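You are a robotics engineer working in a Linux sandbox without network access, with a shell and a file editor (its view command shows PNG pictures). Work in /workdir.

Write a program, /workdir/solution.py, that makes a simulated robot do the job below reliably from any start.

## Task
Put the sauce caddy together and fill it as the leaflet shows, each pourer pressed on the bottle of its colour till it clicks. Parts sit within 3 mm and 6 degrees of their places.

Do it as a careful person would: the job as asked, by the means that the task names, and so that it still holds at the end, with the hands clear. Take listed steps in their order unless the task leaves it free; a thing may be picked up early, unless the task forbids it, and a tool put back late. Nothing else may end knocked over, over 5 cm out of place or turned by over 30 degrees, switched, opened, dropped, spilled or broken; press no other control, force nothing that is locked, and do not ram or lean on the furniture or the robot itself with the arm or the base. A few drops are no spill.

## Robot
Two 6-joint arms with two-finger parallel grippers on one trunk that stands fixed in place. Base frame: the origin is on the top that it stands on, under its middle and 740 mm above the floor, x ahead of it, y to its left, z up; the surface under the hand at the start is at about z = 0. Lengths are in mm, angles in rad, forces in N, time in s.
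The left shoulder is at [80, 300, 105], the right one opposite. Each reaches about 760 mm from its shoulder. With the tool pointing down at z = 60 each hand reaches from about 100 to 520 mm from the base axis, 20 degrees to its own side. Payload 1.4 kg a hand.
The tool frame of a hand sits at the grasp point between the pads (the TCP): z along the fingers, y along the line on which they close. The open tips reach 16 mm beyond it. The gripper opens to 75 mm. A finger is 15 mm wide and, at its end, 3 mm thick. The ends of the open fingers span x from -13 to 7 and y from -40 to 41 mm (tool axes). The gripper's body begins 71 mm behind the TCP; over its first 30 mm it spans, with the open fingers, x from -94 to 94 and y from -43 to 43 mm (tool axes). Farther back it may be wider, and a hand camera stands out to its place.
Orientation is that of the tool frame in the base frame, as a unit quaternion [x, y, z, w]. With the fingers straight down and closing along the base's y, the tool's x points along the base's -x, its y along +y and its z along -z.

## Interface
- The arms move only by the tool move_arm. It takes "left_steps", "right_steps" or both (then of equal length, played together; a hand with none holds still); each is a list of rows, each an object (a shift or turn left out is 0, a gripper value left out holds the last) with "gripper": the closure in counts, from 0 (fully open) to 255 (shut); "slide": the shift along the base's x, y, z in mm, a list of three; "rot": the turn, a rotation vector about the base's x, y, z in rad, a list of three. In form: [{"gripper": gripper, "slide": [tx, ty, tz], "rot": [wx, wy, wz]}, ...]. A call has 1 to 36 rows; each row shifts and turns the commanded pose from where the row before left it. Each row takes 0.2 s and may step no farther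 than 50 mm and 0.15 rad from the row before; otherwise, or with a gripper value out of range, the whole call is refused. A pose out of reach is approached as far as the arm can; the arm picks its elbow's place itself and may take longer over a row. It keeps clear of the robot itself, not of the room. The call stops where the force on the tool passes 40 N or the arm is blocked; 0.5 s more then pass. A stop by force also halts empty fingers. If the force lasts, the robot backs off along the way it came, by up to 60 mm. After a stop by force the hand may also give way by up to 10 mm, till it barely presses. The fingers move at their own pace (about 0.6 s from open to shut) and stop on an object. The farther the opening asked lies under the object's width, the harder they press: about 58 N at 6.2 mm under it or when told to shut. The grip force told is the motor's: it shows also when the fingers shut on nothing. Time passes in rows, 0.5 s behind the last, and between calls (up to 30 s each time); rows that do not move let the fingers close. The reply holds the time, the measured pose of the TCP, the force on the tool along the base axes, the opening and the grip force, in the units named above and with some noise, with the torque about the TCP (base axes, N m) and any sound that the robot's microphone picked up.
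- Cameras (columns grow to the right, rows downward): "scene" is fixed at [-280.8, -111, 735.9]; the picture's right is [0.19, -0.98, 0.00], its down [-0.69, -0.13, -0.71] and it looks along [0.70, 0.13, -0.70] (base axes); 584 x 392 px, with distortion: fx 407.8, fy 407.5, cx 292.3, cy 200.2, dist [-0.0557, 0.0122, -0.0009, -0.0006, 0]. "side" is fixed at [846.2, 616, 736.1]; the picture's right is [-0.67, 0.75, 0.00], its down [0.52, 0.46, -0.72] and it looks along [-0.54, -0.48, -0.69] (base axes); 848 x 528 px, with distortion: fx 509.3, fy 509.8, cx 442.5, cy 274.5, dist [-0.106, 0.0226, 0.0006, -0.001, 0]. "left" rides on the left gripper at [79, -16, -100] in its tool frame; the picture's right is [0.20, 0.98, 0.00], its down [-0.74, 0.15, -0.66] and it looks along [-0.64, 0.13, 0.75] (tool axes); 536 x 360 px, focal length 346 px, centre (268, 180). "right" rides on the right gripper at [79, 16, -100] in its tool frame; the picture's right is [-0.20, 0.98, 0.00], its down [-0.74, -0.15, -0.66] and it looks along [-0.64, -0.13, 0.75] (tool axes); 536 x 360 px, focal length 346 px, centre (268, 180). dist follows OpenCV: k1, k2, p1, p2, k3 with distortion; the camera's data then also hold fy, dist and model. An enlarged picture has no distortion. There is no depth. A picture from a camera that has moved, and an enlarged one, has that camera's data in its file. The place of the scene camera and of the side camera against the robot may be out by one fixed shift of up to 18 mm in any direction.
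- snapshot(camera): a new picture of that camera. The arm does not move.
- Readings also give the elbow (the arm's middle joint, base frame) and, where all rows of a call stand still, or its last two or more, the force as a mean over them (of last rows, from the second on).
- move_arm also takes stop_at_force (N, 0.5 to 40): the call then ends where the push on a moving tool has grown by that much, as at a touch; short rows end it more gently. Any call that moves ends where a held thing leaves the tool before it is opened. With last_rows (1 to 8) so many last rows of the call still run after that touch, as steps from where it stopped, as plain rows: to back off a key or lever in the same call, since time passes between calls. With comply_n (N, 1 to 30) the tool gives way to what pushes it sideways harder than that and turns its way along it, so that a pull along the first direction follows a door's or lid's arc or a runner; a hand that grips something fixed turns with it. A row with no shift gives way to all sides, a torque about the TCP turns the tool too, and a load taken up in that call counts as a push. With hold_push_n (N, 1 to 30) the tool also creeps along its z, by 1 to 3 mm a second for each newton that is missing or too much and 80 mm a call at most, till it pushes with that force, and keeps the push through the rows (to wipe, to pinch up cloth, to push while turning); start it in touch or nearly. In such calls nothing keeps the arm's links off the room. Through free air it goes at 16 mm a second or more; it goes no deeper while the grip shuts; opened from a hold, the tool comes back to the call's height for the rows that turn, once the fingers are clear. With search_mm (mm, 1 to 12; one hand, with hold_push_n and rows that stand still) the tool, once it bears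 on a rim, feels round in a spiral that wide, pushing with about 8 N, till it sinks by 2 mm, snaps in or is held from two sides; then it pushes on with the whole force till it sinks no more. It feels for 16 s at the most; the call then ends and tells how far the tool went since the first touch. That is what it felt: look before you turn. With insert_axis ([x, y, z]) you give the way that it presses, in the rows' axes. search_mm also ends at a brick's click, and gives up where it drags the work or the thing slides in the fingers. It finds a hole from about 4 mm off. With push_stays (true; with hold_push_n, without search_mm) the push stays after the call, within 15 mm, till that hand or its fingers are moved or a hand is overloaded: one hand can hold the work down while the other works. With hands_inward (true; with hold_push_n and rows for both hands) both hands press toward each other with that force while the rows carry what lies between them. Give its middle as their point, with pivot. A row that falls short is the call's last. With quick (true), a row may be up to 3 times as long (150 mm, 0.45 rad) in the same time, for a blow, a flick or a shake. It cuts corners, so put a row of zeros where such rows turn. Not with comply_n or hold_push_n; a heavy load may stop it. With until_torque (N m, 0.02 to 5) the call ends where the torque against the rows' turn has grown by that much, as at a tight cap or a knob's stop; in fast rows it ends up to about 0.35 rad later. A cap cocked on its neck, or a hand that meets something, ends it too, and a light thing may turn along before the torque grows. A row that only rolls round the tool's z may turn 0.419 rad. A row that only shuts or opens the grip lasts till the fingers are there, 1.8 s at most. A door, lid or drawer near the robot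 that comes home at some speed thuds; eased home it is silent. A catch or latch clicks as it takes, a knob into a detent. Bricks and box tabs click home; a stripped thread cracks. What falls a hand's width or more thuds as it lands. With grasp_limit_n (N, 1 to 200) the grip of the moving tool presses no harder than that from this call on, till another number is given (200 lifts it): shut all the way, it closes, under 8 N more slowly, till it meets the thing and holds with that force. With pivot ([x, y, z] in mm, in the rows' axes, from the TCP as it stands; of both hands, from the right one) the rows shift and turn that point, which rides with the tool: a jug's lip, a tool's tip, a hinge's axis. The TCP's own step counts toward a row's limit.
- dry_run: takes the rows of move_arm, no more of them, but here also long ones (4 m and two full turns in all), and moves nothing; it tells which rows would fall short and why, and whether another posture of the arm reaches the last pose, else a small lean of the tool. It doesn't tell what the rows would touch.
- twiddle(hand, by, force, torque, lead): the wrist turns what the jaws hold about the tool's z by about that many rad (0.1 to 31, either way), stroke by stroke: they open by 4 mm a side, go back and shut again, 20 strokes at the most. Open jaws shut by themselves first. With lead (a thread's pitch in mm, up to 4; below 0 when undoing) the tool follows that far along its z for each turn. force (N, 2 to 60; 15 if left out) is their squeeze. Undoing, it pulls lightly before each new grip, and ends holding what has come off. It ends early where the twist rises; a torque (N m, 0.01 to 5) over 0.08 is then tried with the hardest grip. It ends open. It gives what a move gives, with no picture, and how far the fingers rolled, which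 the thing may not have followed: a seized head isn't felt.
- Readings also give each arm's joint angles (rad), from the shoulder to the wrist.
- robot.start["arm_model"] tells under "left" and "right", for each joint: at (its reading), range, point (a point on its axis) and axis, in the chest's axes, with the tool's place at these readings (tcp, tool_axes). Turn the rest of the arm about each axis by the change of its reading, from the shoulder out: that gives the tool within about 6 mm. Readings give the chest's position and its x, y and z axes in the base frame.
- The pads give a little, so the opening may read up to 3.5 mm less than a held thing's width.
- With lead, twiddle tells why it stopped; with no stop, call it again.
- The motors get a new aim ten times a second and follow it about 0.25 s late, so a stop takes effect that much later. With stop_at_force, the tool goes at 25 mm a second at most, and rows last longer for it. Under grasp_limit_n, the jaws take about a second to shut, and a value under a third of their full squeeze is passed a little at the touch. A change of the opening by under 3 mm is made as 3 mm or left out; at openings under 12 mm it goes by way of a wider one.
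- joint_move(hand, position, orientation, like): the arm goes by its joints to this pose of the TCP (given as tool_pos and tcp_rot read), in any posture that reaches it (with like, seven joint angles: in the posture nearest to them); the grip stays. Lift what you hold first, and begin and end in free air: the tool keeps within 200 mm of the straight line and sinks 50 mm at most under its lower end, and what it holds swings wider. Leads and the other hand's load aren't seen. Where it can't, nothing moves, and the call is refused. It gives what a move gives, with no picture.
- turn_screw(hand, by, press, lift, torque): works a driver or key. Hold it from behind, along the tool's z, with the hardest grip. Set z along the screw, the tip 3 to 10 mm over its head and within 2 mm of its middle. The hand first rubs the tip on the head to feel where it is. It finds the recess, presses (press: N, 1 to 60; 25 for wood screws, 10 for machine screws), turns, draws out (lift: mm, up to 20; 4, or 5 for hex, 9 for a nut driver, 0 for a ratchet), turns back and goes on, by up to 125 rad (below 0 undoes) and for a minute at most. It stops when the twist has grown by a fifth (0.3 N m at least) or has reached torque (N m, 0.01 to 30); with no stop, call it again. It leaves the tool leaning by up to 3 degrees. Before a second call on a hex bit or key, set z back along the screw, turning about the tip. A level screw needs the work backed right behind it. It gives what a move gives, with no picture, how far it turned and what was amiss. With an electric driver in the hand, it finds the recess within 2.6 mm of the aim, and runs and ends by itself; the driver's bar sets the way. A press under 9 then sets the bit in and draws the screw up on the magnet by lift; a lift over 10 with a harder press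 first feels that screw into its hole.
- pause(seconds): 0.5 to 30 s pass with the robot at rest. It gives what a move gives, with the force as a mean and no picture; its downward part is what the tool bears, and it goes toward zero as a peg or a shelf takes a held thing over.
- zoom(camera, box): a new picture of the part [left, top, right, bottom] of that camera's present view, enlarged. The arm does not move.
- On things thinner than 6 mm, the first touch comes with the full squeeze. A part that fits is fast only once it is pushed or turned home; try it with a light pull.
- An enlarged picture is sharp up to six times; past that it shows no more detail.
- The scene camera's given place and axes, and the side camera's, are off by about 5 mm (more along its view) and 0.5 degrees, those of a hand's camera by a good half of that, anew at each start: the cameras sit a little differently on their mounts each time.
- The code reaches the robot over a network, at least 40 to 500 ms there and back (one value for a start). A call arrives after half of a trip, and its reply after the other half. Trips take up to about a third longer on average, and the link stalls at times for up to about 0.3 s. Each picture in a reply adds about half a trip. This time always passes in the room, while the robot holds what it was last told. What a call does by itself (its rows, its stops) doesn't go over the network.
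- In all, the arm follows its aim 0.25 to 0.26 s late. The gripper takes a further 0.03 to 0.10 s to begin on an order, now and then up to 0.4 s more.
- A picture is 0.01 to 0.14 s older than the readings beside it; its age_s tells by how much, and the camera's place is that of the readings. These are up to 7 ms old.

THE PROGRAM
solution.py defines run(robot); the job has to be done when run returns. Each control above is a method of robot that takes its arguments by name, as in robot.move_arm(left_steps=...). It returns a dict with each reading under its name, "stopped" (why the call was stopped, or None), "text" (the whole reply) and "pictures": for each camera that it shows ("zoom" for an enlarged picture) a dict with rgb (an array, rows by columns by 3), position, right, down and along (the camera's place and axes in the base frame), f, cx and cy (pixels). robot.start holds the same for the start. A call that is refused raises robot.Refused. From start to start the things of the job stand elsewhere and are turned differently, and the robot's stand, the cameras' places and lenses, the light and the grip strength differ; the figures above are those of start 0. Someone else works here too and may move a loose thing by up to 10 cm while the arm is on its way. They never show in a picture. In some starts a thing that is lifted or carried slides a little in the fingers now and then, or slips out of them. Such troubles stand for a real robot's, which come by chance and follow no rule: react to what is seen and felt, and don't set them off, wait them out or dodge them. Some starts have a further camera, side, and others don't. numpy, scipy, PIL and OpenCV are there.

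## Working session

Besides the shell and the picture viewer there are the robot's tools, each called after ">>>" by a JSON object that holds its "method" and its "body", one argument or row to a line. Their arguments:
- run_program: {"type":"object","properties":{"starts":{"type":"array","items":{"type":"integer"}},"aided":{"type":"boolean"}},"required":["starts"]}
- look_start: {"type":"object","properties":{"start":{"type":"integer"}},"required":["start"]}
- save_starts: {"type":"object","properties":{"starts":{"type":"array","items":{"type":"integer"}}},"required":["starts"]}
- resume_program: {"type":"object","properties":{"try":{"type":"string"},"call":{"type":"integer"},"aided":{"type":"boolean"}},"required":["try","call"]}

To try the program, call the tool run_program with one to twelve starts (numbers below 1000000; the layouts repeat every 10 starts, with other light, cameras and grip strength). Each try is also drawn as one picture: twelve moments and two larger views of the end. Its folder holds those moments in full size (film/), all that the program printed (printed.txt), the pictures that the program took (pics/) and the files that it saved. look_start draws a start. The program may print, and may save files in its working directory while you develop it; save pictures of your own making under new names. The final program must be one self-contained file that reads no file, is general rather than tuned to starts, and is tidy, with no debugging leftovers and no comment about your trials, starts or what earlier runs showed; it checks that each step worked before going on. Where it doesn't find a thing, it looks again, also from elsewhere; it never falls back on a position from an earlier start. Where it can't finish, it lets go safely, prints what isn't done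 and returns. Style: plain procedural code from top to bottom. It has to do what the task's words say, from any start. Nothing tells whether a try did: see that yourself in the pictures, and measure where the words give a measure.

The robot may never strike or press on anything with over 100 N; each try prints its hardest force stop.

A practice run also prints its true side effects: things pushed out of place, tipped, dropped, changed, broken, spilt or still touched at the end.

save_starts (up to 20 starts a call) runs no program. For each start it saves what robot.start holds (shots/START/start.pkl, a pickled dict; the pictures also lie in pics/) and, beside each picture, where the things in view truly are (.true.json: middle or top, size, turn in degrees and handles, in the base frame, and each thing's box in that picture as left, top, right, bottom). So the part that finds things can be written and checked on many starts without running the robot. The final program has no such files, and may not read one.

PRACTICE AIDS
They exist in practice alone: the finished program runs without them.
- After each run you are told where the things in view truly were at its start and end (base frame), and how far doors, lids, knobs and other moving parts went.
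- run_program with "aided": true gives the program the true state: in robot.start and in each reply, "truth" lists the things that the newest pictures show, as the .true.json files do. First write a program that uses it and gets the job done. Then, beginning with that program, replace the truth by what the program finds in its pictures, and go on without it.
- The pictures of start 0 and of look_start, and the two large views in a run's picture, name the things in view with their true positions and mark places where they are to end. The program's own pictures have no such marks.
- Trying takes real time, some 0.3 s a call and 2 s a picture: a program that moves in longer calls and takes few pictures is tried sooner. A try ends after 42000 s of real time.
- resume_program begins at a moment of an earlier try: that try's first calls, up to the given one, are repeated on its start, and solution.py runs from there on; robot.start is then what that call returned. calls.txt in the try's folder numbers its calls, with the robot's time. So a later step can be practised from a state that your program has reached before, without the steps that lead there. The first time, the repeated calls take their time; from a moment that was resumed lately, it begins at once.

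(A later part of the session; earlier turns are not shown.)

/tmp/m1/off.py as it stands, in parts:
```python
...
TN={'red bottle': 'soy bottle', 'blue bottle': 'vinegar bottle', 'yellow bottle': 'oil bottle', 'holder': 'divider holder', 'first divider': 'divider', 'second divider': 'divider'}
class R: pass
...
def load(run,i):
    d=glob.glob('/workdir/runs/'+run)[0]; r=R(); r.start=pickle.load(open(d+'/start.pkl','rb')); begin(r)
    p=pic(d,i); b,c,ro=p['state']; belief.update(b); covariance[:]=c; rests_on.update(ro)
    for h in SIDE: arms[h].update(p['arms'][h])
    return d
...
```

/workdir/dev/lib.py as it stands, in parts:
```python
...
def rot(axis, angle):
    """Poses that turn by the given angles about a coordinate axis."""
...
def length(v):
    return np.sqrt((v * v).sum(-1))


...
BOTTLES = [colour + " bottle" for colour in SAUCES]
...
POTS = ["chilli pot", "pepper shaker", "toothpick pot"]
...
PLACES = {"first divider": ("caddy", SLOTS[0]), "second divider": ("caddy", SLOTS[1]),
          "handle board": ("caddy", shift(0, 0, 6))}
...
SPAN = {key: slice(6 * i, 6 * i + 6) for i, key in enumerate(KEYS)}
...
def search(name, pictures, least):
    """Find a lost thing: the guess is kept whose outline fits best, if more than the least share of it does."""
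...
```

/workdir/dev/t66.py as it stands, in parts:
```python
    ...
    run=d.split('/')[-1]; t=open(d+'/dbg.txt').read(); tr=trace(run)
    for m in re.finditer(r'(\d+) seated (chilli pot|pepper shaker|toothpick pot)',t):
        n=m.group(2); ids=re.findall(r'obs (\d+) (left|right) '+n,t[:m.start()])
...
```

```bash
cd /workdir; cat src/dbg.py; cat dev/off.py; cat src/g_survey.py | sed -n 1,200p | grep -n "def check" -A32; grep -n "def unsettle" -A14 src/*.py; grep -n "def misplacement" -A16 src/*.py; grep -n "def look" -A28 src/*.py
```

```text
# ---- DEBUG HOOKS
import pickle, time, traceback, sys, os
cv2.setNumThreads(1)
np.set_printoptions(precision=1, suppress=True, linewidth=200)
_log = open('dbg.txt', 'w', buffering=1); _pics = []; _truth = {'now': [], 'all': {}}; _gap = {}
_T = {'red bottle': 'soy bottle', 'blue bottle': 'vinegar bottle', 'yellow bottle': 'oil bottle', 'holder': 'divider holder', 'first divider': 'divider', 'second divider': 'divider'}
def say(*a): print('%4.0f' % rig.get('reply', {}).get('time', 0), *a, file=_log)
def _mid(name, P): return apply(P, np.array([[0, 0, {'leaflet': 133, 'holder': 8.5, 'pepper shaker': 39}.get(name, MODELS[name].get('skin', np.zeros((1, 3)))[:, 2].max() / 2 + (0.75 if 'bottle' in name else 0))]]))[0]
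def true_pose(name):
    c = [t for t in _truth['now'] if t['name'] == _T.get(name, name)]
    if not c or is_lost(name): return None
    P = pose_of(name); mid = _mid(name, P)
    t = min(c, key=lambda t: length(np.array(t['centre']) - mid))
    if 'divider' in name and len(c) == 1 and length(mid - t['centre']) > 35: return None
    return t, mid - t['centre'], (np.degrees(heading(P)) - t['yaw'] + 180) % 360 - 180
def relative(tag, name, carrier, place):
    ideal = _mid(name, pose_of(carrier) @ place); hand = rests_on[name] if rests_on[name] in SIDE else None
    b = _mid(name, pose_of(name)) - ideal; r, c = true_pose(name), true_pose(carrier or 'caddy')
    say(tag, name, 'bel', b, 'lean %.1f' % np.degrees(lean(pose_of(name))), *(['true', b - r[1] + c[1], 'tilt', r[0]['tilt'], c[0]['tilt']] if r and c else []),
        *(['F', arms[hand]['force']] if hand else []), *(['bot', c[1] - true_pose('caddy')[1]] if 'pourer' in name and carrier and c and true_pose('caddy') else []))
def report(names=None):
    for n in names or rests_on:
        r = true_pose(n)
        if r: say('   truth', n, 'err', r[1], '' if 'profile' in MODELS[n] else 'yaw %.1f' % r[2], 'tilt', r[0]['tilt'])
def score():
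    o = []; c = true_pose('caddy')
    if not c: return
    C = shift(*c[0]['centre'][:2], 0) @ rot(Z, heading(pose_of('caddy')) - np.radians(c[2]))
    for n in PLACES:
        r = true_pose(n)
        if r: o.append('%s %.1f' % (n[:3], length(_mid(n, C @ inv(pose_of('caddy')) @ final_pose(n)) - r[0]['centre'])) + ('/%d' % r[0]['tilt'] if r[0]['tilt'] else ''))
    say('SCORE', ' '.join(o))
_take = take_picture
def take_picture(camera, point=None, radius=None):
    p = _take(camera, point, radius)
    if p:
        p['id'] = len(_pics); _pics.append(0)
        pickle.dump(dict(p, rgb=cv2.imencode('.jpg', p['rgb'][:, :, ::-1], [1, 97, cv2.IMWRITE_JPEG_SAMPLING_FACTOR, 0x111111])[1], state=(belief, covariance.astype('f4'), rests_on), clicked=rig['clicked'], call=_calls[0], truth=_truth['now']), open('p%03d.pkl' % p['id'], 'wb'))
    return p
_calls = [0]; _trace = open('trace.pkl', 'wb')
def restore(robot, run, i):
    d = '/workdir/runs/' + run
    class R: start = pickle.load(open(d + '/start.pkl', 'rb'))
    begin(R); rig.update(robot=robot, unknown=[]); p = pickle.load(open(d + '/p%03d.pkl' % i, 'rb'))
    b, c, ro = p['state']; belief.update(b); covariance[:] = c; rests_on.update(ro); rig['clicked'] = p['clicked']
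    for h in SIDE: arms[h].update(p['arms'][h])
    pickle.dump(R.start, open('start.pkl', 'wb')); _truth['now'] = p['truth']; _gap['on'] = True
_fit = fit_outline; _last = {}
def fit_outline(name, picture, points, directions, spread):
    r = _fit(name, picture, points, directions, spread); e = seen_from(picture, name)
    miss = to_step(inv(e) @ r[0]); W = r[1] @ np.linalg.inv(np.eye(6) + spread @ r[1]); step = spread @ W @ miss
    _last.update(s=r[2], d=miss @ W @ miss, n=len(points), step=step * [1, 1, 1, 57.3, 57.3, 57.3], sig=np.sqrt(np.diag(spread))[:3], px=project(picture, apply(e @ from_step(step), points)), px0=project(picture, apply(e, points)))
    return r
_obs = observe; _marks = open('marks.pkl', 'wb')
def observe(name, picture):
    r = _obs(name, picture)
    if r is not None:
        say('  obs', picture['id'], picture['camera'], name, 'OK' if r > FITS else 'NO', 'sup %.2f d2 %.0f n %d' % (_last['s'], _last['d'], _last['n']), 'step', _last['step'], 'sig', _last['sig'])
        pickle.dump((picture['id'], name, r > FITS, _last['px'].astype('f4'), _last['px0'].astype('f2')), _marks); _marks.flush()
    return r
_note = note
def note(reply):
    _note(reply)
    if _gap.get('on'):
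        for n in rests_on:
            r = n != 'leaflet' and true_pose(n)
            if r:
                if n in _gap and length(r[1] - _gap[n]) > 5 and not any(f.name == 'drag' for f in traceback.extract_stack()): say('JUMP', n, _gap[n] - r[1], 'on', rests_on[n], 'at', r[0]['centre'], 'tilt', r[0]['tilt'])
                _gap[n] = r[1]
    if reply.get('stopped'): say('STOPPED', reply['stopped'].replace('the force on the tool changed by as much as was asked; the commanded pose now lies on the row\'s line, as far along as the tool got','touch'))
    for k in reply:
        if not any(w in k for w in ('left_', 'right_', 'time', 'text', 'pictures', 'stopped', 'truth', 'joints allow', 'chest', 'arm_model')): say('KEY', k, reply[k])
def _wrap(n):
    f = globals()[n]
    def g(*a, **k):
        t = time.process_time(); say('>', n, *[x for x in a if isinstance(x, str)]); r = f(*a, **k)
        say('<', n, r if isinstance(r, (bool, float, str, np.floating)) or r is None else '', 'cpu %.1f' % (time.process_time() - t))
        if n in ('search', 'drag') : report([x for x in a if isinstance(x, str) and x in rests_on][:2])
        if n == 'survey': pickle.dump((belief, covariance, rests_on, arms), open('survey.pkl', 'wb')); say('CALLS', _calls[0]); _gap['on'] = True
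        return r
    globals()[n] = g
for _n in 'find_leaflet search calibrate survey travel view_of pick_up set_down lead_in drag put_aside put_down press_on still_there lose choose_caddy_pose choose_holder_pose recover inspect'.split():
    if _n in globals(): _wrap(_n)
_S = int(os.getcwd().split('start')[-1]) if 'start' in os.getcwd() else -1
class _Robot:
    def __init__(s, r):
        s.r = r; s.start = dict(r.start); s.Refused = r.Refused
        if _S in globals().get('NO_SIDE', ()): s.start['pictures'] = {k: v for k, v in r.start['pictures'].items() if k != 'side'}
    def __getattr__(s, n):
        def f(**k):
            reply = getattr(s.r, n)(**k); _calls[0] += 1
            if 'truth' in reply: _truth['now'] = reply['truth']
            if n == 'move_arm':
                pickle.dump((_calls[0], [f.name for f in traceback.extract_stack()[-6:-1]], k, {a: b for a, b in reply.items() if a not in ('pictures', 'text')}), _trace); _trace.flush()
            return reply
        return f
_run = run
def run(robot):
    _truth['now'] = robot.start.get('truth', []); robot = _Robot(robot)
    pickle.dump({k: v for k, v in robot.start.items()}, open('start.pkl', 'wb'))
    try: _run(robot)
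    except Exception: say(traceback.format_exc()); print(traceback.format_exc()[-90:])
    if _truth['now']: robot.snapshot(camera='scene'); score()
    report(); say('cpu %.0f' % time.process_time())
    for h in SIDE: say(h, *['%s %s' % (e, np.degrees(belief[h, e]).round(2).tolist()) for e in JOINT_ERRORS], 'eye', to_step(belief[h, 'eye']) * [1, 1, 1, 57, 57, 57])
    for k in ('stand', 'scene', 'side'): say(k, to_step(belief[k]) * [1, 1, 1, 57, 57, 57])
    pickle.dump((belief, covariance, rests_on, rig['eyes']), open('end.pkl', 'wb'))
# offline replay helpers
import pickle,glob,re,cv2,numpy as np,lib
from lib import *
np.set_printoptions(precision=2,suppress=True,linewidth=200)
TN={'red bottle': 'soy bottle', 'blue bottle': 'vinegar bottle', 'yellow bottle': 'oil bottle', 'holder': 'divider holder', 'first divider': 'divider', 'second divider': 'divider'}
class R: pass
def pic(d,i):
    p=pickle.load(open(d+'/p%03d.pkl'%i,'rb')); p['rgb']=np.ascontiguousarray(cv2.imdecode(p['rgb'],1)[:,:,::-1]); return p
def load(run,i):
    d=glob.glob('/workdir/runs/'+run)[0]; r=R(); r.start=pickle.load(open(d+'/start.pkl','rb')); begin(r)
    p=pic(d,i); b,c,ro=p['state']; belief.update(b); covariance[:]=c; rests_on.update(ro)
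    for h in SIDE: arms[h].update(p['arms'][h])
    return d
def truth(s,name):
    for f in glob.glob('/workdir/shots/%d/pics/*.true.json'%(s%10))+glob.glob('/workdir/shots/%d/pics/*.true.json'%(s%10+10)):
        import json; j=json.load(open(f)); j=j if isinstance(j,list) else j.get('things',j)
        for t in j:
            if t['name']==TN.get(name,name): return np.array(t['centre'],float)
def survey_pics(run):
    d=glob.glob('/workdir/runs/'+run)[0]; t=open(d+'/dbg.txt').read()
    n=int(re.search(r'try (\d+) ',t[t.index('> search red bottle'):]).group(1)); f=int(re.search(r'obs (\d+) ',t[t.index('> calibrate'):]).group(1))
    load(run,n); forget('red bottle'); return [pic(d,i) for i in range(f-2*len(rig['fixed']),n)]
def truth_all(s):
    import json; out=[]
    for f in glob.glob('/workdir/shots/%d/pics/*.true.json'%(s%10))+glob.glob('/workdir/shots/%d/pics/*.true.json'%(s%10+10)):
        j=json.load(open(f)); out+=j if isinstance(j,list) else j.get('things',j)
    return {t['name']:t for t in out}
def world(s):
    r=R(); r.start=pickle.load(open('/workdir/shots/%d/start.pkl'%s,'rb')); begin(r); rig['unknown']=[]; T=truth_all(s)
    for h in SIDE:
        for e in JOINT_ERRORS: belief[h,e]=np.zeros(6)
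        arms[h].update(posture_of(h,PARKED[h],0))
    for n in ['leaflet','caddy','holder']+SMALL:
        t=T[TN.get(n,n)]; P=shift(*t['centre'][:2],0)@rot(Z,np.radians(t['yaw'])); put(n,None,P,on_table(1))
    for b,p in IN_HOLDER.items(): put(b,'holder',p,on_table(1))
def ps(P): return '(%.0f,%.0f,%.0f)'%(P[0,3],P[1,3],np.degrees(heading(P)))
def trace(run):
    f=open(glob.glob('/workdir/runs/'+run)[0]+'/trace.pkl','rb'); out=[]
    try:
        while True: out.append(pickle.load(f))
    except Exception: return out
src/i_skills.py:3:def unsettle(name, factor=1.0):
src/i_skills.py-4-    """Allow for a thing having shifted unseen, in the ways that what it rests on leaves free."""
src/i_skills.py-5-    carrier, pose = rests_on[name], belief[name]
src/i_skills.py-6-    if carrier in SIDE:
src/i_skills.py-7-        doubt(name, factor * sigmas((0.6, 0.1, 0.6), (0.1, 0.7, 0.1)), inv(pose))
src/i_skills.py-8-    elif name in BOARDS:
src/i_skills.py-9-        doubt(name, factor * sigmas((0.7, 0.2, 0.4), (0.5, 0.4, 0.2)))
src/i_skills.py-10-    elif carrier in BOTTLES:
src/i_skills.py-11-        doubt(name, factor * sigmas(0.4, (0.7, 0.7, 0)) * (name not in rig["clicked"]))
src/i_skills.py-12-    else:
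src/i_skills.py-13-        doubt(name, factor * on_table(1, 0.5 if name not in SMALL else 1.5 * (lean(pose) > 1), pose))
src/i_skills.py-14-
src/i_skills.py-15-
src/i_skills.py-16-def check(name, pictures):
src/i_skills.py-17-    """Whether a thing is about where it is believed to be; None if the pictures can't tell.
src/h_plan.py:7:def misplacement(name):
src/h_plan.py-8-    """How far a part is from its place, as a share of what is allowed."""
src/h_plan.py-9-    carrier, place = PLACES[name]
src/h_plan.py-10-    if rests_on[name] != carrier:
src/h_plan.py-11-        return np.inf
src/h_plan.py-12-    if name in POURERS:
src/h_plan.py-13-        return 0.0 if name in rig["clicked"] else np.inf
src/h_plan.py-14-    offs = to_step(inv(place @ MODELS[name]["turns"]) @ belief[name])
src/h_plan.py-15-    off = offs[length(offs[:, 3:]).argmin()]
src/h_plan.py-16-    return max(length(off[:3]) / 3, np.degrees(length(off[3:] if name in BOARDS else off[3:5])) / 6)
src/h_plan.py-17-
src/h_plan.py-18-
src/h_plan.py-19-def unfinished(share=1.0):
src/h_plan.py-20-    return [name for name in PLACES if misplacement(name) > share]
src/h_plan.py-21-
src/h_plan.py-22-
src/h_plan.py-23-def in_its_cell(name):
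src/g_survey.py:70:def look_for(name, pictures):
src/g_survey.py-71-    """Add views from near by of where a part that has gone missing most likely is."""
src/g_survey.py-72-    spot, size = likeliest_spot(name, pictures), length(np.ptp(shell(name), axis=0)) / 2
src/g_survey.py-73-    pictures += filter(None, [take_picture(camera, spot, size + 40) for camera in rig["fixed"]])
src/g_survey.py-74-    for hand in ("left", "left", "right", "right"):
src/g_survey.py-75-        points = spot + chance.normal(0, size / 3, (40, 3)) * (1, 1, 0.3)
src/g_survey.py-76-        pictures += filter(None, [view_of(hand, points, 150 + size, 400, 30, pictures)])
src/g_survey.py-77-
src/g_survey.py-78-
src/g_survey.py-79-def find_all(names, pictures, views):
src/g_survey.py-80-    """Search for those of the things that are lost, from more and more sides. Gives those not found."""
src/g_survey.py-81-    for attempt in range(views + 1):
src/g_survey.py-82-        missing = []
src/g_survey.py-83-        for name in names:
src/g_survey.py-84-            if is_lost(name) and rests_on[name] is None:
src/g_survey.py-85-                strayed = name in PLACES and name in rig["last seen"]
src/g_survey.py-86-                if strayed:
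src/g_survey.py-87-                    look_for(name, pictures)
src/g_survey.py-88-                if not search(name, pictures, np.interp(attempt, (0, views), (0.69, 0.6) if strayed else (0.63, 0.56))):
src/g_survey.py-89-                    missing.append(name)
src/g_survey.py-90-        if not missing or attempt == views:
src/g_survey.py-91-            return missing
src/g_survey.py-92-        near = rig["last seen"].get(missing[0]) if attempt < views - 1 else None
src/g_survey.py-93-        for hand in SIDE:
src/g_survey.py-94-            pictures += filter(None, [further_view(hand, pictures, near, 120 + 60 * attempt)])
src/g_survey.py-95-
src/g_survey.py-96-
src/g_survey.py-97-def calibrate():
src/g_survey.py-98-    """Learn the errors of the arms and cameras from many views of the caddy; gives the pictures."""
--
src/i_skills.py:37:def look(hand, names, thorough=False):
src/i_skills.py-38-    """Check things with a hand's camera, and with the others too if need be. True if none of them is amiss."""
src/i_skills.py-39-    pictures = [take_picture(hand)]
src/i_skills.py-40-    if thorough:
src/i_skills.py-41-        pictures += close_ups(names) + ([] if is_parked(OTHER[hand]) else [take_picture(OTHER[hand])])
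src/i_skills.py-42-    amiss = set()
src/i_skills.py-43-    for name in names:
src/i_skills.py-44-        verdict = check(name, pictures)
src/i_skills.py-45-        if not verdict and not thorough:
src/i_skills.py-46-            verdict = check(name, pictures + close_ups([name]))
src/i_skills.py-47-        if verdict is False:
src/i_skills.py-48-            amiss.add(name)
src/i_skills.py-49-    rig["doubtful"] |= amiss
src/i_skills.py-50-    return not amiss
src/i_skills.py-51-
src/i_skills.py-52-
src/i_skills.py-53-
src/i_skills.py-54-def closer_view(hand, name):
src/i_skills.py-55-    """A picture of a thing from near by."""
src/i_skills.py-56-    return view_of(hand, apply(pose_of(name), MODELS[name]["skin"]), 170, 380, 30)
src/i_skills.py-57-
src/i_skills.py-58-
src/i_skills.py-59-# ------------------------------------------------------------------ handling things
src/i_skills.py-60-
src/i_skills.py-61-def take_hold(name, hand, grasp):
src/i_skills.py-62-    """Close a hand on a thing; the grasp is the tool's pose in the thing's frame."""
src/i_skills.py-63-    carrier, width = rests_on[name], width_at(name, grasp)
src/i_skills.py-64-    park(OTHER[hand])
src/i_skills.py-65-    set_opening(hand, width + spare_for(name))
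```

```bash
cd /workdir; sed -n 16,36p src/i_skills.py; cat > dev/t70.py <<'EOF'
import sys,glob,pickle,numpy as np,os
from off import *
NAMES=BOTTLES+POTS
def final_truth(d):
    fs=sorted(glob.glob(d+'/p[0-9][0-9][0-9].pkl')); T={}
    for f in fs[-7:]:
        tr=pickle.load(open(f,'rb'))['truth']
        for t in tr:
            if t['name']!='divider': T[t['name']]=t
        dv=[t for t in tr if t['name']=='divider']
        if len(dv)==2: T['dv']=dv
    return T
def true_offsets(T):
    c=T['caddy']; a=c['yaw']; ys=[a]+[a+(t['yaw']-a+45)%90-45 for t in T.get('dv',[])+[T['handle board']]]
    a=np.radians(np.mean(ys)); R=rot(Z,a)[:2,:2]
    cs=[np.array(c['centre'][:2])+R@(0,.5)]*3+[np.array(t['centre'][:2]) for t in T.get('dv',[])]
    o=np.mean(cs,0)
    return np.array([(np.array(T[TN.get(n,n)]['centre'][:2])-o)@R-PLACES[n][1][:2,3] for n in NAMES])
if __name__=='__main__':
  for pat in ['028*','029*','030*','034*']:
    E=[];TT=[];BB=[];SG=[]
    for d in sorted(glob.glob('/workdir/runs/'+pat)):
        if not os.path.exists(d+'/end.pkl') or 'filled' not in open(d+'/printed.txt').read(): continue
        b,c,ro,_=pickle.load(open(d+'/end.pkl','rb')); T=final_truth(d)
        try: t=true_offsets(T)
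        except KeyError as e: print(d,e); continue
        bb=np.array([b[n][:2,3]-PLACES[n][1][:2,3] for n in NAMES]); E.append(t-bb); TT.append(t); BB.append(bb); SG.append([np.sqrt(np.diag(c)[SPAN[n]][:2]) for n in NAMES])
    E,TT,BB=map(np.array,(E,TT,BB))
    print(pat,len(E),'err mean\n',E.mean(0).T,'\nsd\n',E.std(0).T,'rms',np.sqrt((E**2).mean()),'sigma believed',np.mean(SG),'| true rms',np.sqrt((TT**2).sum(-1).mean()),'bel rms',np.sqrt((BB**2).sum(-1).mean()),'worst',np.sort(length(TT).max(1)))
    # yaw-free part
    P=np.array([PLACES[n][1][:2,3] for n in NAMES]); tang=np.c_[-P[:,1],P[:,0]].ravel(); tang/=length(tang)
    F=E.reshape(len(E),-1); F=F-np.outer(F@tang,tang); print('  without common turn',np.sqrt((F**2).sum(1).mean()/11)); G=F.reshape(-1,6,2); print('  common shift rms',np.sqrt((G.mean(1)**2).mean()),'rest',np.sqrt(((G-G.mean(1,keepdims=True))**2).sum((1,2)).mean()/9))
EOF
cd dev; python3 t70.py
```

```text
def check(name, pictures):
    """Whether a thing is about where it is believed to be; None if the pictures can't tell.

    While it fits poorly it is given ever more leeway, and the best fit is kept.
    """
    before = remember()
    best = (0.0, before)
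    for level, factor in enumerate((0.2, 1.5, 5, 12)):
        recall(before)
        unsettle(name, factor)
        share = confirm(name, pictures)
        if share is None:
            return None
        if share - 0.04 * level > max(best[0], FITS - 0.02):
            best = (share - 0.04 * level, remember())
        if best[0] > FITS_WELL - 0.04 * level:
            break
    recall(best[1])
    return bool(best[0] > 0)


028* 10 err mean
 [[ 0.3   0.1  -0.03  0.2  -0.16 -0.31]
 [ 0.05 -0.17 -0.15  0.19  0.34  0.18]] 
sd
 [[0.26 0.41 0.32 0.31 0.36 0.53]
 [0.43 0.48 0.6  0.27 0.3  0.34]] rms 0.4472059473125497 sigma believed 0.24777744516730962 | true rms 1.1002192095567438 bel rms 0.9452334290917423 worst [1.31 1.35 1.36 1.57 1.59 1.65 1.65 1.8  1.93 1.98]
  without common turn 0.43149458931321477
  common shift rms 0.24171938227205625 rest 0.3868568884801035
029* 11 err mean
 [[ 0.4   0.07 -0.24  0.29  0.03 -0.14]
 [-0.38 -0.53 -0.08  0.03  0.19  0.12]] 
sd
 [[0.31 0.25 0.43 0.38 0.58 0.54]
 [0.37 0.32 0.4  0.3  0.43 0.63]] rms 0.500778900890395 sigma believed 0.2555860892004492 | true rms 1.2195914858017352 bel rms 0.9635709187797245 worst [0.9  1.2  1.45 1.66 1.73 1.88 1.88 1.99 2.04 2.55 2.85]
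  without common turn 0.4706950398365194
  common shift rms 0.2294811250749821 rest 0.44785327267428077
030* 12 err mean
 [[ 0.25 -0.02 -0.4   0.5   0.36 -0.17]
 [-0.34 -0.58 -0.05 -0.    0.06  0.34]] 
sd
 [[0.46 0.35 0.5  0.29 0.55 0.42]
 [0.69 0.34 0.37 0.55 0.35 0.5 ]] rms 0.5594946029657983 sigma believed 0.2703468848885325 | true rms 1.3647564194692812 bel rms 1.1455560830578593 worst [1.46 1.52 1.64 1.69 1.89 1.99 2.03 2.25 2.4  2.47 2.5  2.52]
  without common turn 0.527558939040916
  common shift rms 0.25113878933152267 rest 0.5060362830314872
034* 11 err mean
 [[ 0.26 -0.06  0.05  0.54  0.54 -0.22]
 [-0.37 -0.58 -0.35 -0.13  0.02  0.13]] 
sd
 [[0.48 0.39 0.39 0.44 0.58 0.5 ]
 [0.45 0.42 0.46 0.29 0.5  0.39]] rms 0.5587774596278189 sigma believed 0.3169193508852595 | true rms 1.2817642242105065 bel rms 1.0370466995592615 worst [1.36 1.49 1.61 1.81 1.84 1.99 2.   2.19 2.33 2.35 2.56]
  without common turn 0.5655485438707918
  common shift rms 0.3797155534288428 rest 0.4457315948750665
```

```bash
cd /workdir; for f in runs/0{28,29,30,34}_*/dbg.txt; do grep -H "JUMP.* on None" $f | python3 -c "
import sys,re
for l in sys.stdin:
    v=[float(x) for x in re.search(r'\[(.*?)\]',l).group(1).split()]
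    if (v[0]**2+v[1]**2)**.5>18 and 'start81' not in l: print(re.sub(r' +',' ',l.strip())[5:140])
" | head -4; done; echo; grep -h SETBACK runs/0{28,29,30,34}_*/dbg.txt | sed -E 's/^ *[0-9]+ //; s/(red|blue|yellow) //; s/(chilli pot|pepper shaker|toothpick pot)/pot/; s/(first|second) //' | sort | uniq -c | sort -rn
```

```text
028_start110/dbg.txt: 588 JUMP yellow pourer [63.3 74. 0. ] on None at [405.0, 58.0, 15.0] tilt 0
028_start110/dbg.txt: 649 JUMP yellow pourer [-63.1 -74.2 -0. ] on None at [405.0, 58.0, 15.0] tilt 0
028_start114/dbg.txt: 845 JUMP red pourer [ -2. -54. 0.] on None at [256.0, 32.0, 15.0] tilt 0
028_start114/dbg.txt: 852 JUMP red pourer [ 1.6 53.6 -0.2] on None at [256.0, 32.0, 15.0] tilt 0
028_start116/dbg.txt: 792 JUMP toothpick pot [-54. 63. 0.] on None at [401.0, -122.0, 35.0] tilt 0
028_start116/dbg.txt: 846 JUMP toothpick pot [ 54.7 -63.8 0.2] on None at [401.0, -122.0, 35.0] tilt 0
028_start118/dbg.txt: 794 JUMP yellow pourer [-35. -51. 0.] on None at [233.0, 86.0, 15.0] tilt 0
028_start118/dbg.txt: 875 JUMP yellow pourer [42.7 62.3 -0.5] on None at [226.0, 75.0, 15.0] tilt 0
028_start121/dbg.txt:1081 JUMP pepper shaker [-49.9 -33.2 17.4] on None at [300.0, 59.0, 39.0] tilt 0
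028_start121/dbg.txt:1140 JUMP toothpick pot [ 64. -41. 0.] on None at [135.0, -142.0, 35.0] tilt 0
028_start121/dbg.txt:1200 JUMP toothpick pot [-63.7 41.1 -0.1] on None at [135.0, -142.0, 35.0] tilt 0
029_start131/dbg.txt: 785 JUMP chilli pot [-34. 50. 0.] on None at [239.0, -154.0, 39.0] tilt 0
029_start131/dbg.txt: 803 JUMP chilli pot [ 34. -50.6 -0.2] on None at [239.0, -154.0, 39.0] tilt 0
029_start131/dbg.txt: 955 JUMP caddy [ 12. -18. 0.] on None at [429.0, -28.0, 23.0] tilt 0
029_start131/dbg.txt: 962 JUMP caddy [-12.1 18.2 0. ] on None at [429.0, -28.0, 23.0] tilt 0
029_start133/dbg.txt: 972 JUMP toothpick pot [54. 42. 0.] on None at [75.0, -109.0, 35.0] tilt 0
029_start133/dbg.txt:1028 JUMP toothpick pot [-54.4 -42.5 -0.1] on None at [75.0, -109.0, 35.0] tilt 0
029_start135/dbg.txt: 663 JUMP red pourer [ 2. 80. 0.] on None at [318.0, 381.0, 15.0] tilt 0
029_start135/dbg.txt: 737 JUMP red pourer [ -2.5 -81.2 -0.6] on None at [318.0, 381.0, 15.0] tilt 0
029_start135/dbg.txt:1743 JUMP toothpick pot [-35.3 85.1 87. ] on None at [306.0, -74.0, 22.0] tilt 90
030_start154/dbg.txt: 892 JUMP yellow pourer [-79. -35. 0.] on None at [410.0, 84.0, 15.0] tilt 0
030_start154/dbg.txt: 959 JUMP yellow pourer [79.2 34.7 -0. ] on None at [410.0, 84.0, 15.0] tilt 0
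030_start155/dbg.txt:1024 JUMP chilli pot [79.4 37.4 90.6] on None at [201.0, 59.0, 22.0] tilt 89
030_start156/dbg.txt: 193 JUMP pepper shaker [-89. 23. 0.] on None at [291.0, 346.0, 39.0] tilt 0
030_start156/dbg.txt: 978 JUMP pepper shaker [ 89.5 -16.3 1.9] on None at [290.0, 338.0, 39.0] tilt 0
034_start85/dbg.txt: 588 JUMP caddy [ 70. -40. 0.] on None at [425.0, 28.0, 23.0] tilt 0
034_start85/dbg.txt: 604 JUMP caddy [-12.9 44.2 0.6] on None at [425.0, 28.0, 23.0] tilt 0
034_start85/dbg.txt: 610 JUMP caddy [-56.9 -4.4 -0.5] on None at [425.0, 28.0, 23.0] tilt 0
034_start85/dbg.txt:1087 JUMP chilli pot [-70. 50. -0.] on None at [235.0, 41.0, 39.0] tilt 0
034_start94/dbg.txt: 606 JUMP blue bottle [ 30.7 -45.1 179.4] on None at [230.0, -45.0, 22.0] tilt 90
034_start96/dbg.txt: 607 JUMP red pourer [84. 8. 0.] on None at [150.0, 155.0, 15.0] tilt 0
034_start96/dbg.txt: 669 JUMP red pourer [-85.2 -7.6 -0.6] on None at [150.0, 155.0, 15.0] tilt 0

     16 SETBACK the divider can't be taken as it lies
     15 SETBACK the pot is out of reach
      9 SETBACK the pourer can't be set down as it is held
      7 SETBACK the pot is not where it was
      5 SETBACK the pourer did not click
      5 SETBACK the fingers missed the pot
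      4 SETBACK the pourer is not where it was
      4 SETBACK the pot slipped out
      3 SETBACK the bottle slipped out
      2 SETBACK the pourer can't be held over its place
      2 SETBACK the fingers missed the pourer
      1 SETBACK the pot does not go in
      1 SETBACK the divider or its place is not where it was
      1 SETBACK no way to the pot
      1 SETBACK no way for the bottle
```

```bash
cd /workdir; cat src/h_plan.py; sed -n 258,320p src/i_skills.py; cat src/extra_spill.py
```

```text
# ------------------------------------------------------------------ choosing grasps and places

DETOUR = 2.5  # what it costs to handle a thing once more
OUT_OF_REACH = 20.0  # from this cost on, a move counts as one that can't be made


def misplacement(name):
    """How far a part is from its place, as a share of what is allowed."""
    carrier, place = PLACES[name]
    if rests_on[name] != carrier:
        return np.inf
    if name in POURERS:
        return 0.0 if name in rig["clicked"] else np.inf
    offs = to_step(inv(place @ MODELS[name]["turns"]) @ belief[name])
    off = offs[length(offs[:, 3:]).argmin()]
    return max(length(off[:3]) / 3, np.degrees(length(off[3:] if name in BOARDS else off[3:5])) / 6)


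def unfinished(share=1.0):
    return [name for name in PLACES if misplacement(name) > share]


def in_its_cell(name):
    if name not in BOTTLES + POTS or rests_on[name] != "caddy":
        return False
    return length((PLACES[name][1] - belief[name])[:3, 3]) < 10


def loose_things():
    return [name for name in SMALL if rests_on[name] is None and not is_lost(name)]


def backed_off(name, carrier, tools):
    """Where the tool comes from to take a thing from its carrier, and goes to after letting go."""
    if name in SMALL and carrier not in SIDE:
        return shift(0, 0, 45) @ tools
    return tools @ shift(0, 0, -110 if carrier in SIDE else -45)


def clear_height(carrier):
    """How far a thing has to rise to be free of what it rests on."""
    return {None: 0, "holder": 12, "caddy": 40}.get(carrier, 11)


def strain(tools, margin, gap):
    """What it costs to work near the ends of the joints, near other things, or with a leaning tool."""
    cost = (5 / np.maximum(margin, 0.1)) ** 2 + (3 / np.maximum(gap, 0.1)) ** 2 + (4 - 4 * lean(tools) / np.pi) ** 2
    return np.where((margin > 1.5) & (gap > 1), cost, np.inf)


def grade(hand, ways, opening, solids):
    """The cost of each way; the last axis before the poses runs along a way."""
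    angles, margin = solve(hand, ways)
    margin = margin.min(-1)
    gap, reached = np.zeros(margin.shape), margin > 1.5
    if reached.any():
        gaps = room(hand, angles[reached].reshape(-1, 6), hand_balls(hand, opening), solids, 15)
        gap[reached] = gaps.reshape(reached.sum(), -1).min(1)
    return strain(ways[..., 0, :, :], margin, gap)


def ways_at(name, carrier, pose, grips):
    """For each like-looking turn of a thing and each grip: the tool at it, backed off, and with it lifted free."""
    tools = pose @ MODELS[name]["turns"][:, None] @ grips
    return np.stack([tools, backed_off(name, carrier, tools), shift(0, 0, clear_height(carrier) + 10) @ tools], -3)


def grade_at(hand, name, carrier, pose, spare, ignore, grips=None):
    """The cost of each turn and grip with which a hand may take or leave a thing at a pose."""
    grips = MODELS[name]["grasps"] if grips is None else grips
    ways = ways_at(name, carrier, pose, grips)
    solids = obstacles(hand, [name, *carried_by(name), *ignore], PARKED[OTHER[hand]])
    return grade(hand, ways, width_at(name, grips[0]) + spare, solids), ways


def has_fallen(name):
    return rests_on[name] not in SIDE and lean(pose_of(name)) > 0.1


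def spare_for(name):
    """How much wider than a thing the fingers open for it; less where room may be short."""
    if in_its_cell(name):
        return SPARE_TO_LET_GO - 2 * (misplacement(name) > 1)
    return SPARE_TO_LET_GO + 2 if rests_on[name] in ["caddy", *BOTTLES] or has_fallen(name) else SPARE_TO_TAKE


def arm_work(starts, goals):
    """What it costs to swing an arm from each of some postures to each of others."""
    return 0.1 * cdist(starts, goals)


def best_transfer(name, carrier, place, ignore=()):
    """The cheapest way for one hand to bring a thing to a place on a carrier: cost, hand, and its ways at both ends."""
    best = (np.inf, None, None, None)
    for hand in SIDE:
        taking, take_ways = grade_at(hand, name, rests_on[name], pose_of(name), spare_for(name), ignore)
        usable = np.flatnonzero(taking.min(0) < best[0])
        if not len(usable):
            continue
        grasps = MODELS[name]["grasps"][usable]
        leaving, leave_ways = grade_at(hand, name, carrier, pose_of(carrier) @ place, SPARE_TO_LET_GO, ignore, grasps)
        for k in range(len(usable)):
            takes, leaves = take_ways[:, usable[k]], leave_ways[:, k]
            work = arm_work(solve(hand, takes[:, 0])[0], solve(hand, leaves[:, 0])[0])
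            totals = taking[:, usable[k], None] + leaving[:, k] + work
            first, last = np.unravel_index(totals.argmin(), totals.shape)
            if totals[first, last] < best[0]:
                best = (totals[first, last], hand, takes[first], leaves[last])
    return best


def hand_gaps(name, giver, hold, grasps):
    """How near the hands come to each other while one takes a thing, by each of the grasps, from the other's hold."""
    sets = []
    for hand, tools in ((giver, hold[None]), (OTHER[giver], grasps)):
        balls = hand_balls(hand, width_at(name, tools[0]) + SPARE_TO_TAKE / 2)
        sets.append((apply(tools, balls[:, :3]), balls[:, 3] + 2))
    (giving, giving_radii), (taking, taking_radii) = sets
    return np.array([(cdist(giving[0], balls) - giving_radii[:, None] - taking_radii).min() for balls in taking])


def best_handover(name, giver, hold):
    """The cheapest way to pass a thing to the other hand in the air: cost, the thing's pose, and that hand's grasp.

    If that hand can't bring it to its place, the grasp is one to stand it on the table, or to pass a board back.
    """
    taker, model = OTHER[giver], MODELS[name]
    turns = model["turns"][::3 if name in SMALL else 1]
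    grips = model["grasps"] if name in SMALL else model["holds"][:2 * len(model["grasps"])]
    grasps = (turns[:, None] @ grips).reshape(-1, 4, 4)
    onwards = grade_at(taker, name, PLACES[name][0], final_pose(name), SPARE_TO_LET_GO, (), grips)[0].min(0)
    onwards = np.minimum(onwards, 2 * DETOUR + 10 * (np.pi * (name in SMALL) - lean(grips)) ** 2)
    gaps = hand_gaps(name, giver, hold, grasps)
    costs = (np.tile(onwards, len(turns)) + (12 / np.maximum(gaps, 0.1)) ** 2)[gaps > 2]
    grasps = grasps[gaps > 2]
    poses = shift(*chance.uniform((230, -120, 200), (430, 120, 330), (2000, 3)).T)
    poses[:, :3, :3] = Rotation.from_quat(chance.normal(size=(len(poses), 4))).as_matrix()
    giving = np.stack([poses @ hold, backed_off(name, giver, poses @ hold)], 1)
    margins = solve(giver, giving)[1].min(1)
    poses, giving, margins = poses[margins > 8], giving[margins > 8], margins[margins > 8]
    taking = np.stack([poses[:, None] @ grasps, backed_off(name, giver, poses[:, None] @ grasps)], 2)
    margins = np.minimum(margins[:, None], solve(taker, taking)[1].min(2))
    costs = costs + (15 / np.maximum(margins, 0.1)) ** 2 + lean(poses)[:, None] / 3
    for k, j in np.c_[np.unravel_index(np.argsort(costs, None)[:30], costs.shape)]:
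        angles = {giver: solve(giver, giving[k])[0], taker: solve(taker, taking[k, j])[0]}
        if margins[k, j] > 5 and all(room(hand, angles[hand][1:], hand_balls(hand, 60),
                                          obstacles(hand, [name], angles[OTHER[hand]][0])) > 20 for hand in SIDE):
            return costs[k, j], poses[k], grasps[j]
    return np.inf, None, None


def best_hold(name):
    """The cheapest way to pick a thing up however it lies and pass it to the other hand: cost, hand and tool pose."""
    holds, options = MODELS[name]["holds"], []
    widths = np.array([width_at(name, hold) for hold in holds])
    for hand in SIDE:
        for width in set(widths):
            alike = holds[widths == width]
            costs, ways = grade_at(hand, name, rests_on[name], pose_of(name), spare_for(name), (), alike)
            options += [(costs[turn, k], hand, ways[turn, k, 0], alike[k]) for k, turn in enumerate(costs.argmin(0))]
    best = (np.inf, None, None)
    for cost, hand, tool, hold in sorted(options, key=lambda option: option[0])[:25]:
        if cost + 1 < best[0]:
            best = min(best, (cost + best_handover(name, hand, hold)[0], hand, tool), key=lambda option: option[0])
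    return best


def blockers(hand, ways, opening, names):
    """Those of the things that the hand comes too near to on its ways."""
    angles = solve(hand, ways)[0].reshape(-1, 6)
    balls = hand_balls(hand, opening)
    centres, radii = arm_balls(hand, angles, balls)
    points, sizes = centres.reshape(-1, 3), np.tile(radii, len(angles))
    return [name for name in names if min((distance(points, solid) - sizes).min() for solid in solids_of([name])) < 6]


def free_spots(name, count, keep_out=()):
    """Places in the middle of the table with room round them, and away from the given points."""
    spots = np.c_[chance.uniform(130, 470, 3000), chance.uniform(-240, 260, 3000), np.full(3000, 15)]
    solids = STAND + solids_of([other for other in rests_on if other != name and rests_on[other] not in SIDE])
    gaps = np.min([distance(spots, solid) for solid in solids], 0)
    if len(keep_out):
        gaps = np.minimum(gaps, cdist(spots[:, :2], keep_out[:, :2]).min(1) - 10)
    spots = spots[np.argsort(-np.minimum(gaps, 70), kind="stable")[:min(count, (gaps > 40).sum())]]
    return shift(spots[:, 0], spots[:, 1], 0)


def best_stopover(name, keep_out=()):
    """The place on the table that a thing is best brought to on its way to the caddy: cost and pose."""
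    spots = free_spots(name, 14, keep_out)
    if not len(spots):
        return np.inf, None
    legs = []
    for on, pose, spare in ((rests_on[name], pose_of(name), spare_for(name)),
                            (PLACES[name][0], final_pose(name), SPARE_TO_LET_GO)):
        legs.append([grade_at(hand, name, on, pose, spare, ())[0].min(0) for hand in SIDE])
    there = np.array([[grade_at(hand, name, None, spot, SPARE_TO_TAKE, ())[0].min(0) for hand in SIDE]
                      for spot in spots])
    costs = (there + legs[0]).min((1, 2)) + np.minimum((there + legs[1]).min((1, 2)), OUT_OF_REACH)
    return costs.min(), spots[costs.argmin()]


def final_pose(name):
    """Where a part is to end, as the caddy now stands."""
    carrier, place = PLACES[name]
    return (final_pose(carrier) if carrier in PLACES else pose_of(carrier)) @ place


def swept(name, goal):
    """Poses of a thing that slides to a goal, and the points that it passes."""
    poses = glide(pose_of(name), goal, 9)
    parts = [name] + carried_by(name)
    skin = np.vstack([apply(inv(pose_of(name)) @ pose_of(part), MODELS[part]["skin"]) for part in parts])
    return poses, apply(poses, skin).reshape(-1, 3)


def best_drag(name, goal):
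    """The cheapest way to slide a thing to a goal: cost, hand, grasp, and the loose things that are in the way."""
    poses, points = swept(name, goal)
    parts, loose, model = [name] + carried_by(name), loose_things(), MODELS[name]
    fixed = STAND + solids_of([other for other in rests_on if other not in parts + loose])
    gaps = np.min([distance(points, solid) for solid in fixed], 0).reshape(len(poses), -1).min(1)
    best = (np.inf, None, None, [])
    if gaps[1:].min() < min(15, gaps[0] - 1):
        return best
    under = [other for other in loose if distance(points, cylinder(22, 0, 200, pose_of(other))).min() < 14]
    tools = poses[::2] @ model["grasps"][:, None]
    ways = np.concatenate([tools, backed_off(name, None, tools[:, [0, -1]])], 1)
    opening = model["grip"] + SPARE_TO_TAKE
    for hand in SIDE:
        costs = grade(hand, ways, opening, obstacles(hand, parts + loose, PARKED[OTHER[hand]]))
        costs += grade(hand, ways[:, [0, -2]], opening, solids_of(carried_by(name))) / 2
        for k in np.argsort(costs)[:6]:
            if costs[k] < best[0]:
                others = sorted({*under, *blockers(hand, ways[k], opening, loose)})
                if costs[k] + DETOUR * len(others) < best[0]:
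                    best = (costs[k] + DETOUR * len(others), hand, model["grasps"][k], others)
    return best


@contextmanager
def supposing(poses):
    """Think things over as if some stood at other poses."""
    kept = dict(belief), dict(rests_on)
    belief.update(poses)
    try:
        yield
    finally:
        belief.update(kept[0])
        rests_on.update(kept[1])


def rehearse(caddy_pose, holder_pose, limit=np.inf):
    """What the whole job would cost with the caddy and the holder at these poses."""
    with supposing({"caddy": caddy_pose}):
        total = 0.0 if np.allclose(holder_pose, pose_of("holder")) else best_drag("holder", holder_pose)[0]
        belief["holder"] = holder_pose
        for name in unfinished():
            carrier, place = PLACES[name]
            if total > limit:
                break
            cost = best_transfer(name, carrier, place, loose_things())[0]
            if name not in BOARDS and cost > DETOUR:
                for hand in SIDE:
                    leaving = grade_at(hand, name, carrier, final_pose(name), SPARE_TO_LET_GO, loose_things())[0]
                    cost = min(cost, leaving.min() + DETOUR + 1)
            total += cost
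            rests_on[name], belief[name] = carrier, place
    return total


def reach_costs(caddy_poses):
    """A quick estimate of rehearse for many poses of the caddy: it only minds the joints and the caddy's own parts."""
    back, built, total = inv(pose_of("caddy")), list(MODELS["caddy"]["solids"]), 0
    movable = loose_things() + ["caddy"]
    for name in PLACES:
        model, place, options = MODELS[name], back @ final_pose(name), []
        ways = ways_at(name, PLACES[name][0], place, model["grasps"])[::2 if "profile" in model else 1]
        for hand in SIDE if misplacement(name) > 1 else []:
            taking = grade_at(hand, name, rests_on[name], pose_of(name), SPARE_TO_TAKE, movable)[0].min(0)
            taking = taking if name in BOARDS else np.minimum(taking, DETOUR + 1)
            balls = hand_balls(hand, model["grip"] + SPARE_TO_LET_GO)
            points = apply(ways[:, :, 0], balls[:, :3])
            gaps = np.min([distance(points.reshape(-1, 3), solid) for solid in built], 0).reshape(points.shape[:-1])
            gaps = (np.minimum(gaps, points[..., 2]) - balls[:, 3]).min(-1)
            usable = (gaps > 1) & (taking < np.inf)
            margin = solve(hand, caddy_poses[:, None, None] @ ways[usable][:, ::2])[1].min(-1)
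            costs = strain(ways[usable][:, 0], margin, gaps[usable]) + np.broadcast_to(taking, usable.shape)[usable]
            options.append(costs.min(1, initial=np.inf))
        total = total + (np.minimum(*options) if options else 0)
        built += [(place @ frame, half, is_round) for frame, half, is_round in model["solids"]]
    return total


def far_from(pose, home):
    step = between(home, pose)
    return length(step[:2]) > 38 or abs(step[5]) > 0.4


def choose_holder_pose():
    """The pose of the holder, its own if that will do, at which every board in it can be taken."""
    def taking(pose):
        with supposing({"holder": pose}):
            return 3 * sum(min(grade_at(hand, board, "holder", pose_of(board), SPARE_TO_TAKE, loose_things())[0].min()
                               for hand in SIDE) for board in carried_by("holder"))

    here = pose_of("holder")
    with supposing({"caddy": NOWHERE}):
        best = (taking(here) - DETOUR, here)
        for dx, dy, turn in grid((-20, -35, -55, -75, -95), (0, 15, -15, 40, -40), (0, 0.3, -0.3)):
            pose = shift(dx, dy, 0) @ here @ rot(Z, turn)
            cost = np.hypot(dx, dy) / 50 + abs(turn) + DETOUR * far_from(pose, here)
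            for further in (taking, lambda pose: best_drag("holder", pose)[0]):
                cost += further(pose) if cost < best[0] else 0
            if cost < best[0]:
                best = (cost, pose)
    return best[1]


def choose_caddy_pose(holder_pose):
    """The pose of the caddy, its own if that will do, at which it is easiest to put together and fill."""
    here, count = pose_of("caddy"), 700
    offsets = chance.normal(size=(count, 2)) * 80 + np.clip(((320, 30) - here[:2, 3]) / 2, -70, 70)
    turns = np.clip(chance.normal(0, 1, count), -2.6, 2.6)
    poses = shift(offsets[:, 0], offsets[:, 1], 0) @ here @ rot(Z, turns)
    poses = poses[(poses[:, 0, 3] > 200) & (abs(poses[:, 1, 3] - 20) < max(240, abs(here[1, 3] - 20)))]
    steps = between(here, poses)
    efforts = length(steps[:, :2]) / 100 + abs(steps[:, 5])
    spots = np.reshape([pose_of(name)[:3, 3] for name in loose_things()], (-1, 3))
    passed = np.array([apply(inv(glide(here, pose, 7)), spots) for pose in poses])
    crowd = (length(np.maximum(abs(passed[..., :2]) - (93, 64), 0)).min(1) < 36).sum(1)
    with supposing({"holder": holder_pose}):
        estimates = reach_costs(poses) + efforts + DETOUR * crowd
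    best, tried = (rehearse(here, holder_pose) - 2 * DETOUR, here), 0
    for k in np.argsort(estimates):
        if estimates[k] >= best[0] or tried == 6:
            break
        dragging = best_drag("caddy", poses[k])[0] + efforts[k]
        if dragging < np.inf:
            cost = dragging + rehearse(poses[k], holder_pose, best[0] - dragging)
            best, tried = min(best, (cost, poses[k]), key=lambda option: option[0]), tried + (best[0] < np.inf)
    return best[1]




def transfer(name, carrier, place):
    """Bring a thing to a place on a carrier. One that only stands off the middle of its cell is barely lifted."""
    cost, hand, take, _ = best_transfer(name, carrier, place)
    need(cost < np.inf, f"the {name} is out of reach")
    say('plan', name, hand, 'cost %.1f tilt %.0f' % (cost, 180 - np.degrees(lean(take[0]))))
    if carrier == "caddy" and in_its_cell(name):
        pick_up(name, hand, take[0], 2.5)
        set_down(name, carrier, nearest_turn(name, carrier, place))
    else:
        pick_up(name, hand, take[0], clear_height(rests_on[name]) + 10)
        deliver(name, carrier, place)


def put_aside(name, keep_out=()):
    spot = best_stopover(name, keep_out)[1]
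    need(spot is not None, f"no room for the {name}")
    transfer(name, None, spot)


def hand_points(hand, ways, opening):
    """The low points of an arm on its ways."""
    points = arm_balls(hand, solve(hand, ways)[0].reshape(-1, 6), hand_balls(hand, opening))[0].reshape(-1, 3)
    return points[points[:, 2] < 150]


def drag(name, goal):
    """Slide the caddy or the holder over the table, after clearing its way."""
    cost, hand, grasp, others = best_drag(name, goal)
    need(cost < np.inf, f"the {name} can't be moved")
    poses, passed = swept(name, goal)
    say('plan drag', name, hand, 'cost %.1f' % cost, others, between(pose_of(name), goal) * [1, 1, 1, 57, 57, 57])
    for other in others:
        put_aside(other, np.vstack([passed, hand_points(hand, poses @ grasp, 30)]))
    take_hold(name, hand, grasp)
    grip = inv(pose_of(name)) @ pose_of(hand)
    arrived = all(slide_to(hand, shift(0, 0, 1) @ pose @ grip, 8) for pose in glide(pose_of(name), goal, 7)[1:])
    put(name, None, upright(pose_of(hand) @ inv(grip)), on_table(1.5, 1.5))
    let_go(name, hand, MODELS[name]["grip"])
    need(look(hand, [name], True) and arrived, f"the {name} did not follow")




# ---- DEV: forced mid-travel drops; COLLECT = only take pictures and skip the part
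COLLECT = False
SPILLS = {20: ['second divider', 'red bottle'], 21: ['handle board', 'pepper shaker'], 22: ['yellow bottle', 'chilli pot'], 23: ['blue pourer', 'toothpick pot'],
          24: ['first divider', 'red pourer'], 25: ['blue bottle', 'chilli pot'], 26: ['yellow pourer', 'pepper shaker']}
_spill = dict(armed=None, done=set(), skip=set(), junk=[], rng=None)
_lead_in0 = lead_in
def lead_in(name, carrier, place):
    if name in SPILLS.get(_S, ()) and name not in _spill['done'] and carrier is not None: _spill['armed'] = name
    return _lead_in0(name, carrier, place)
_send0 = send
def send(hand, poses, **options):
    name = _spill['armed']
    if not name or held_by(hand) != name or len(poses) < 6: return _send0(hand, poses, **options)
    _spill['rng'] = _spill['rng'] or np.random.default_rng(_S + globals().get('SEED', 0)); _spill['armed'] = None; _spill['done'].add(name)
    k = int(len(poses) * min(1, _spill['rng'].uniform(0.2, 1.1))) - 1
    if k > 30: _send0(hand, poses[:k - 30]); poses = poses[k - 30:]; k = 30
    part = np.array([arms[hand]['aim'], *poses[:k + 3]])
    rows = [{"slide": s[:3].tolist(), "rot": s[3:].tolist()} for s in between(part[:-1], part[1:])] + [{}, {}]
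    rows[k]['gripper'] = 0
    note(rig['robot'].move_arm(**{hand + '_steps': rows})); arms[hand]['aim'] = part[-1]
    say('DROP', name, 'from', pose_of(name)[:3, 3], 'row', k, 'of', len(poses))
    lose(name)
    raise Setback(f"the {name} slipped out")
def _where(name):
    rig['robot'].snapshot(camera='scene'); t = list(_truth['now'])
    if 'side' in rig['fixed']: rig['robot'].snapshot(camera='side'); t += _truth['now']
    c = [x for x in t if x['name'] == _T.get(name, name)]
    known = [_mid(n, pose_of(n)) for n in BOARDS[:2] if n != name and not is_lost(n)] + [j[0][:3, 3] for j in _spill['junk']]
    if 'divider' in name and c: return max(c, key=lambda x: min(length((np.array(x['centre']) - k)[:2]) for k in known))
    return c[0] if c else None
_obstacles0 = obstacles
def obstacles(*a, **k): return _obstacles0(*a, **k) + _spill['junk']
def _skip(name):
    t = _where(name); say('SKIP', name, t and {k: t[k] for k in ('centre', 'yaw', 'tilt')}); _spill['skip'].add(name)
    if t: _spill['junk'].append(cylinder(20, -t['centre'][2], t['centre'][2], shift(*t['centre'])))
    if not is_lost(name): lose(name)
_recover0 = recover
def recover():
    names = [n for n in _spill['done'] if is_lost(n) and n not in _spill['skip']]
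    for n in names: say('RESTS', n, _where(n))
    if not COLLECT or not names: return _recover0()
    name = names[0]; hand = [h for h in SIDE if not is_parked(h)][0]
    raised = shift(0, 0, 50) @ pose_of(hand)
    if raised[2, 3] < 220 and solve(hand, raised)[1] > 1: slide_to(hand, raised)
    rig['unknown'] = [over_the_table(100)]
    for h in SIDE: park(h)
    ids = [len(_pics)]; pics = tiles(); t = _where(name); ids.append(len(_pics))
    for h in SIDE: pics += filter(None, [further_view(h, pics, rig['last seen'][name])])
    ids.append(len(_pics))
    if t:
        c = np.array(t['centre'], float); park('right')
        pics += filter(None, [take_picture(cam, c, length(np.array(t['size'])) / 2 + 30) for cam in rig['fixed']])
        for h in ('left', 'left', 'right', 'right'): pics += filter(None, [view_of(h, c + chance.normal(0, 15, (40, 3)) * (1, 1, 0.3), 170, 380, 30, pics)])
    ids.append(len(_pics)); rig['unknown'] = []
    pickle.dump(dict(name=name, ids=ids, truth=t, last=rig['last seen'][name]), open('drop_%s.pkl' % name.replace(' ', '_'), 'wb'))
    _skip(name); raise _Skipped()
class _Skipped(Exception): pass
_find_all0 = find_all
def find_all(names, *a): return _find_all0([n for n in names if n not in _spill['skip']], *a)
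_fit0 = fit
def fit(name):
    if name in _spill['skip'] or PLACES[name][0] in _spill['skip']: return
    try: _fit0(name)
    except _Skipped: pass
    except Setback as s:
        say('FAILED', name, s)
        for h in SIDE: withdraw(h)
        _skip(name)
_inspect0 = inspect
def inspect():
    if not _spill['skip']: _inspect0()
```

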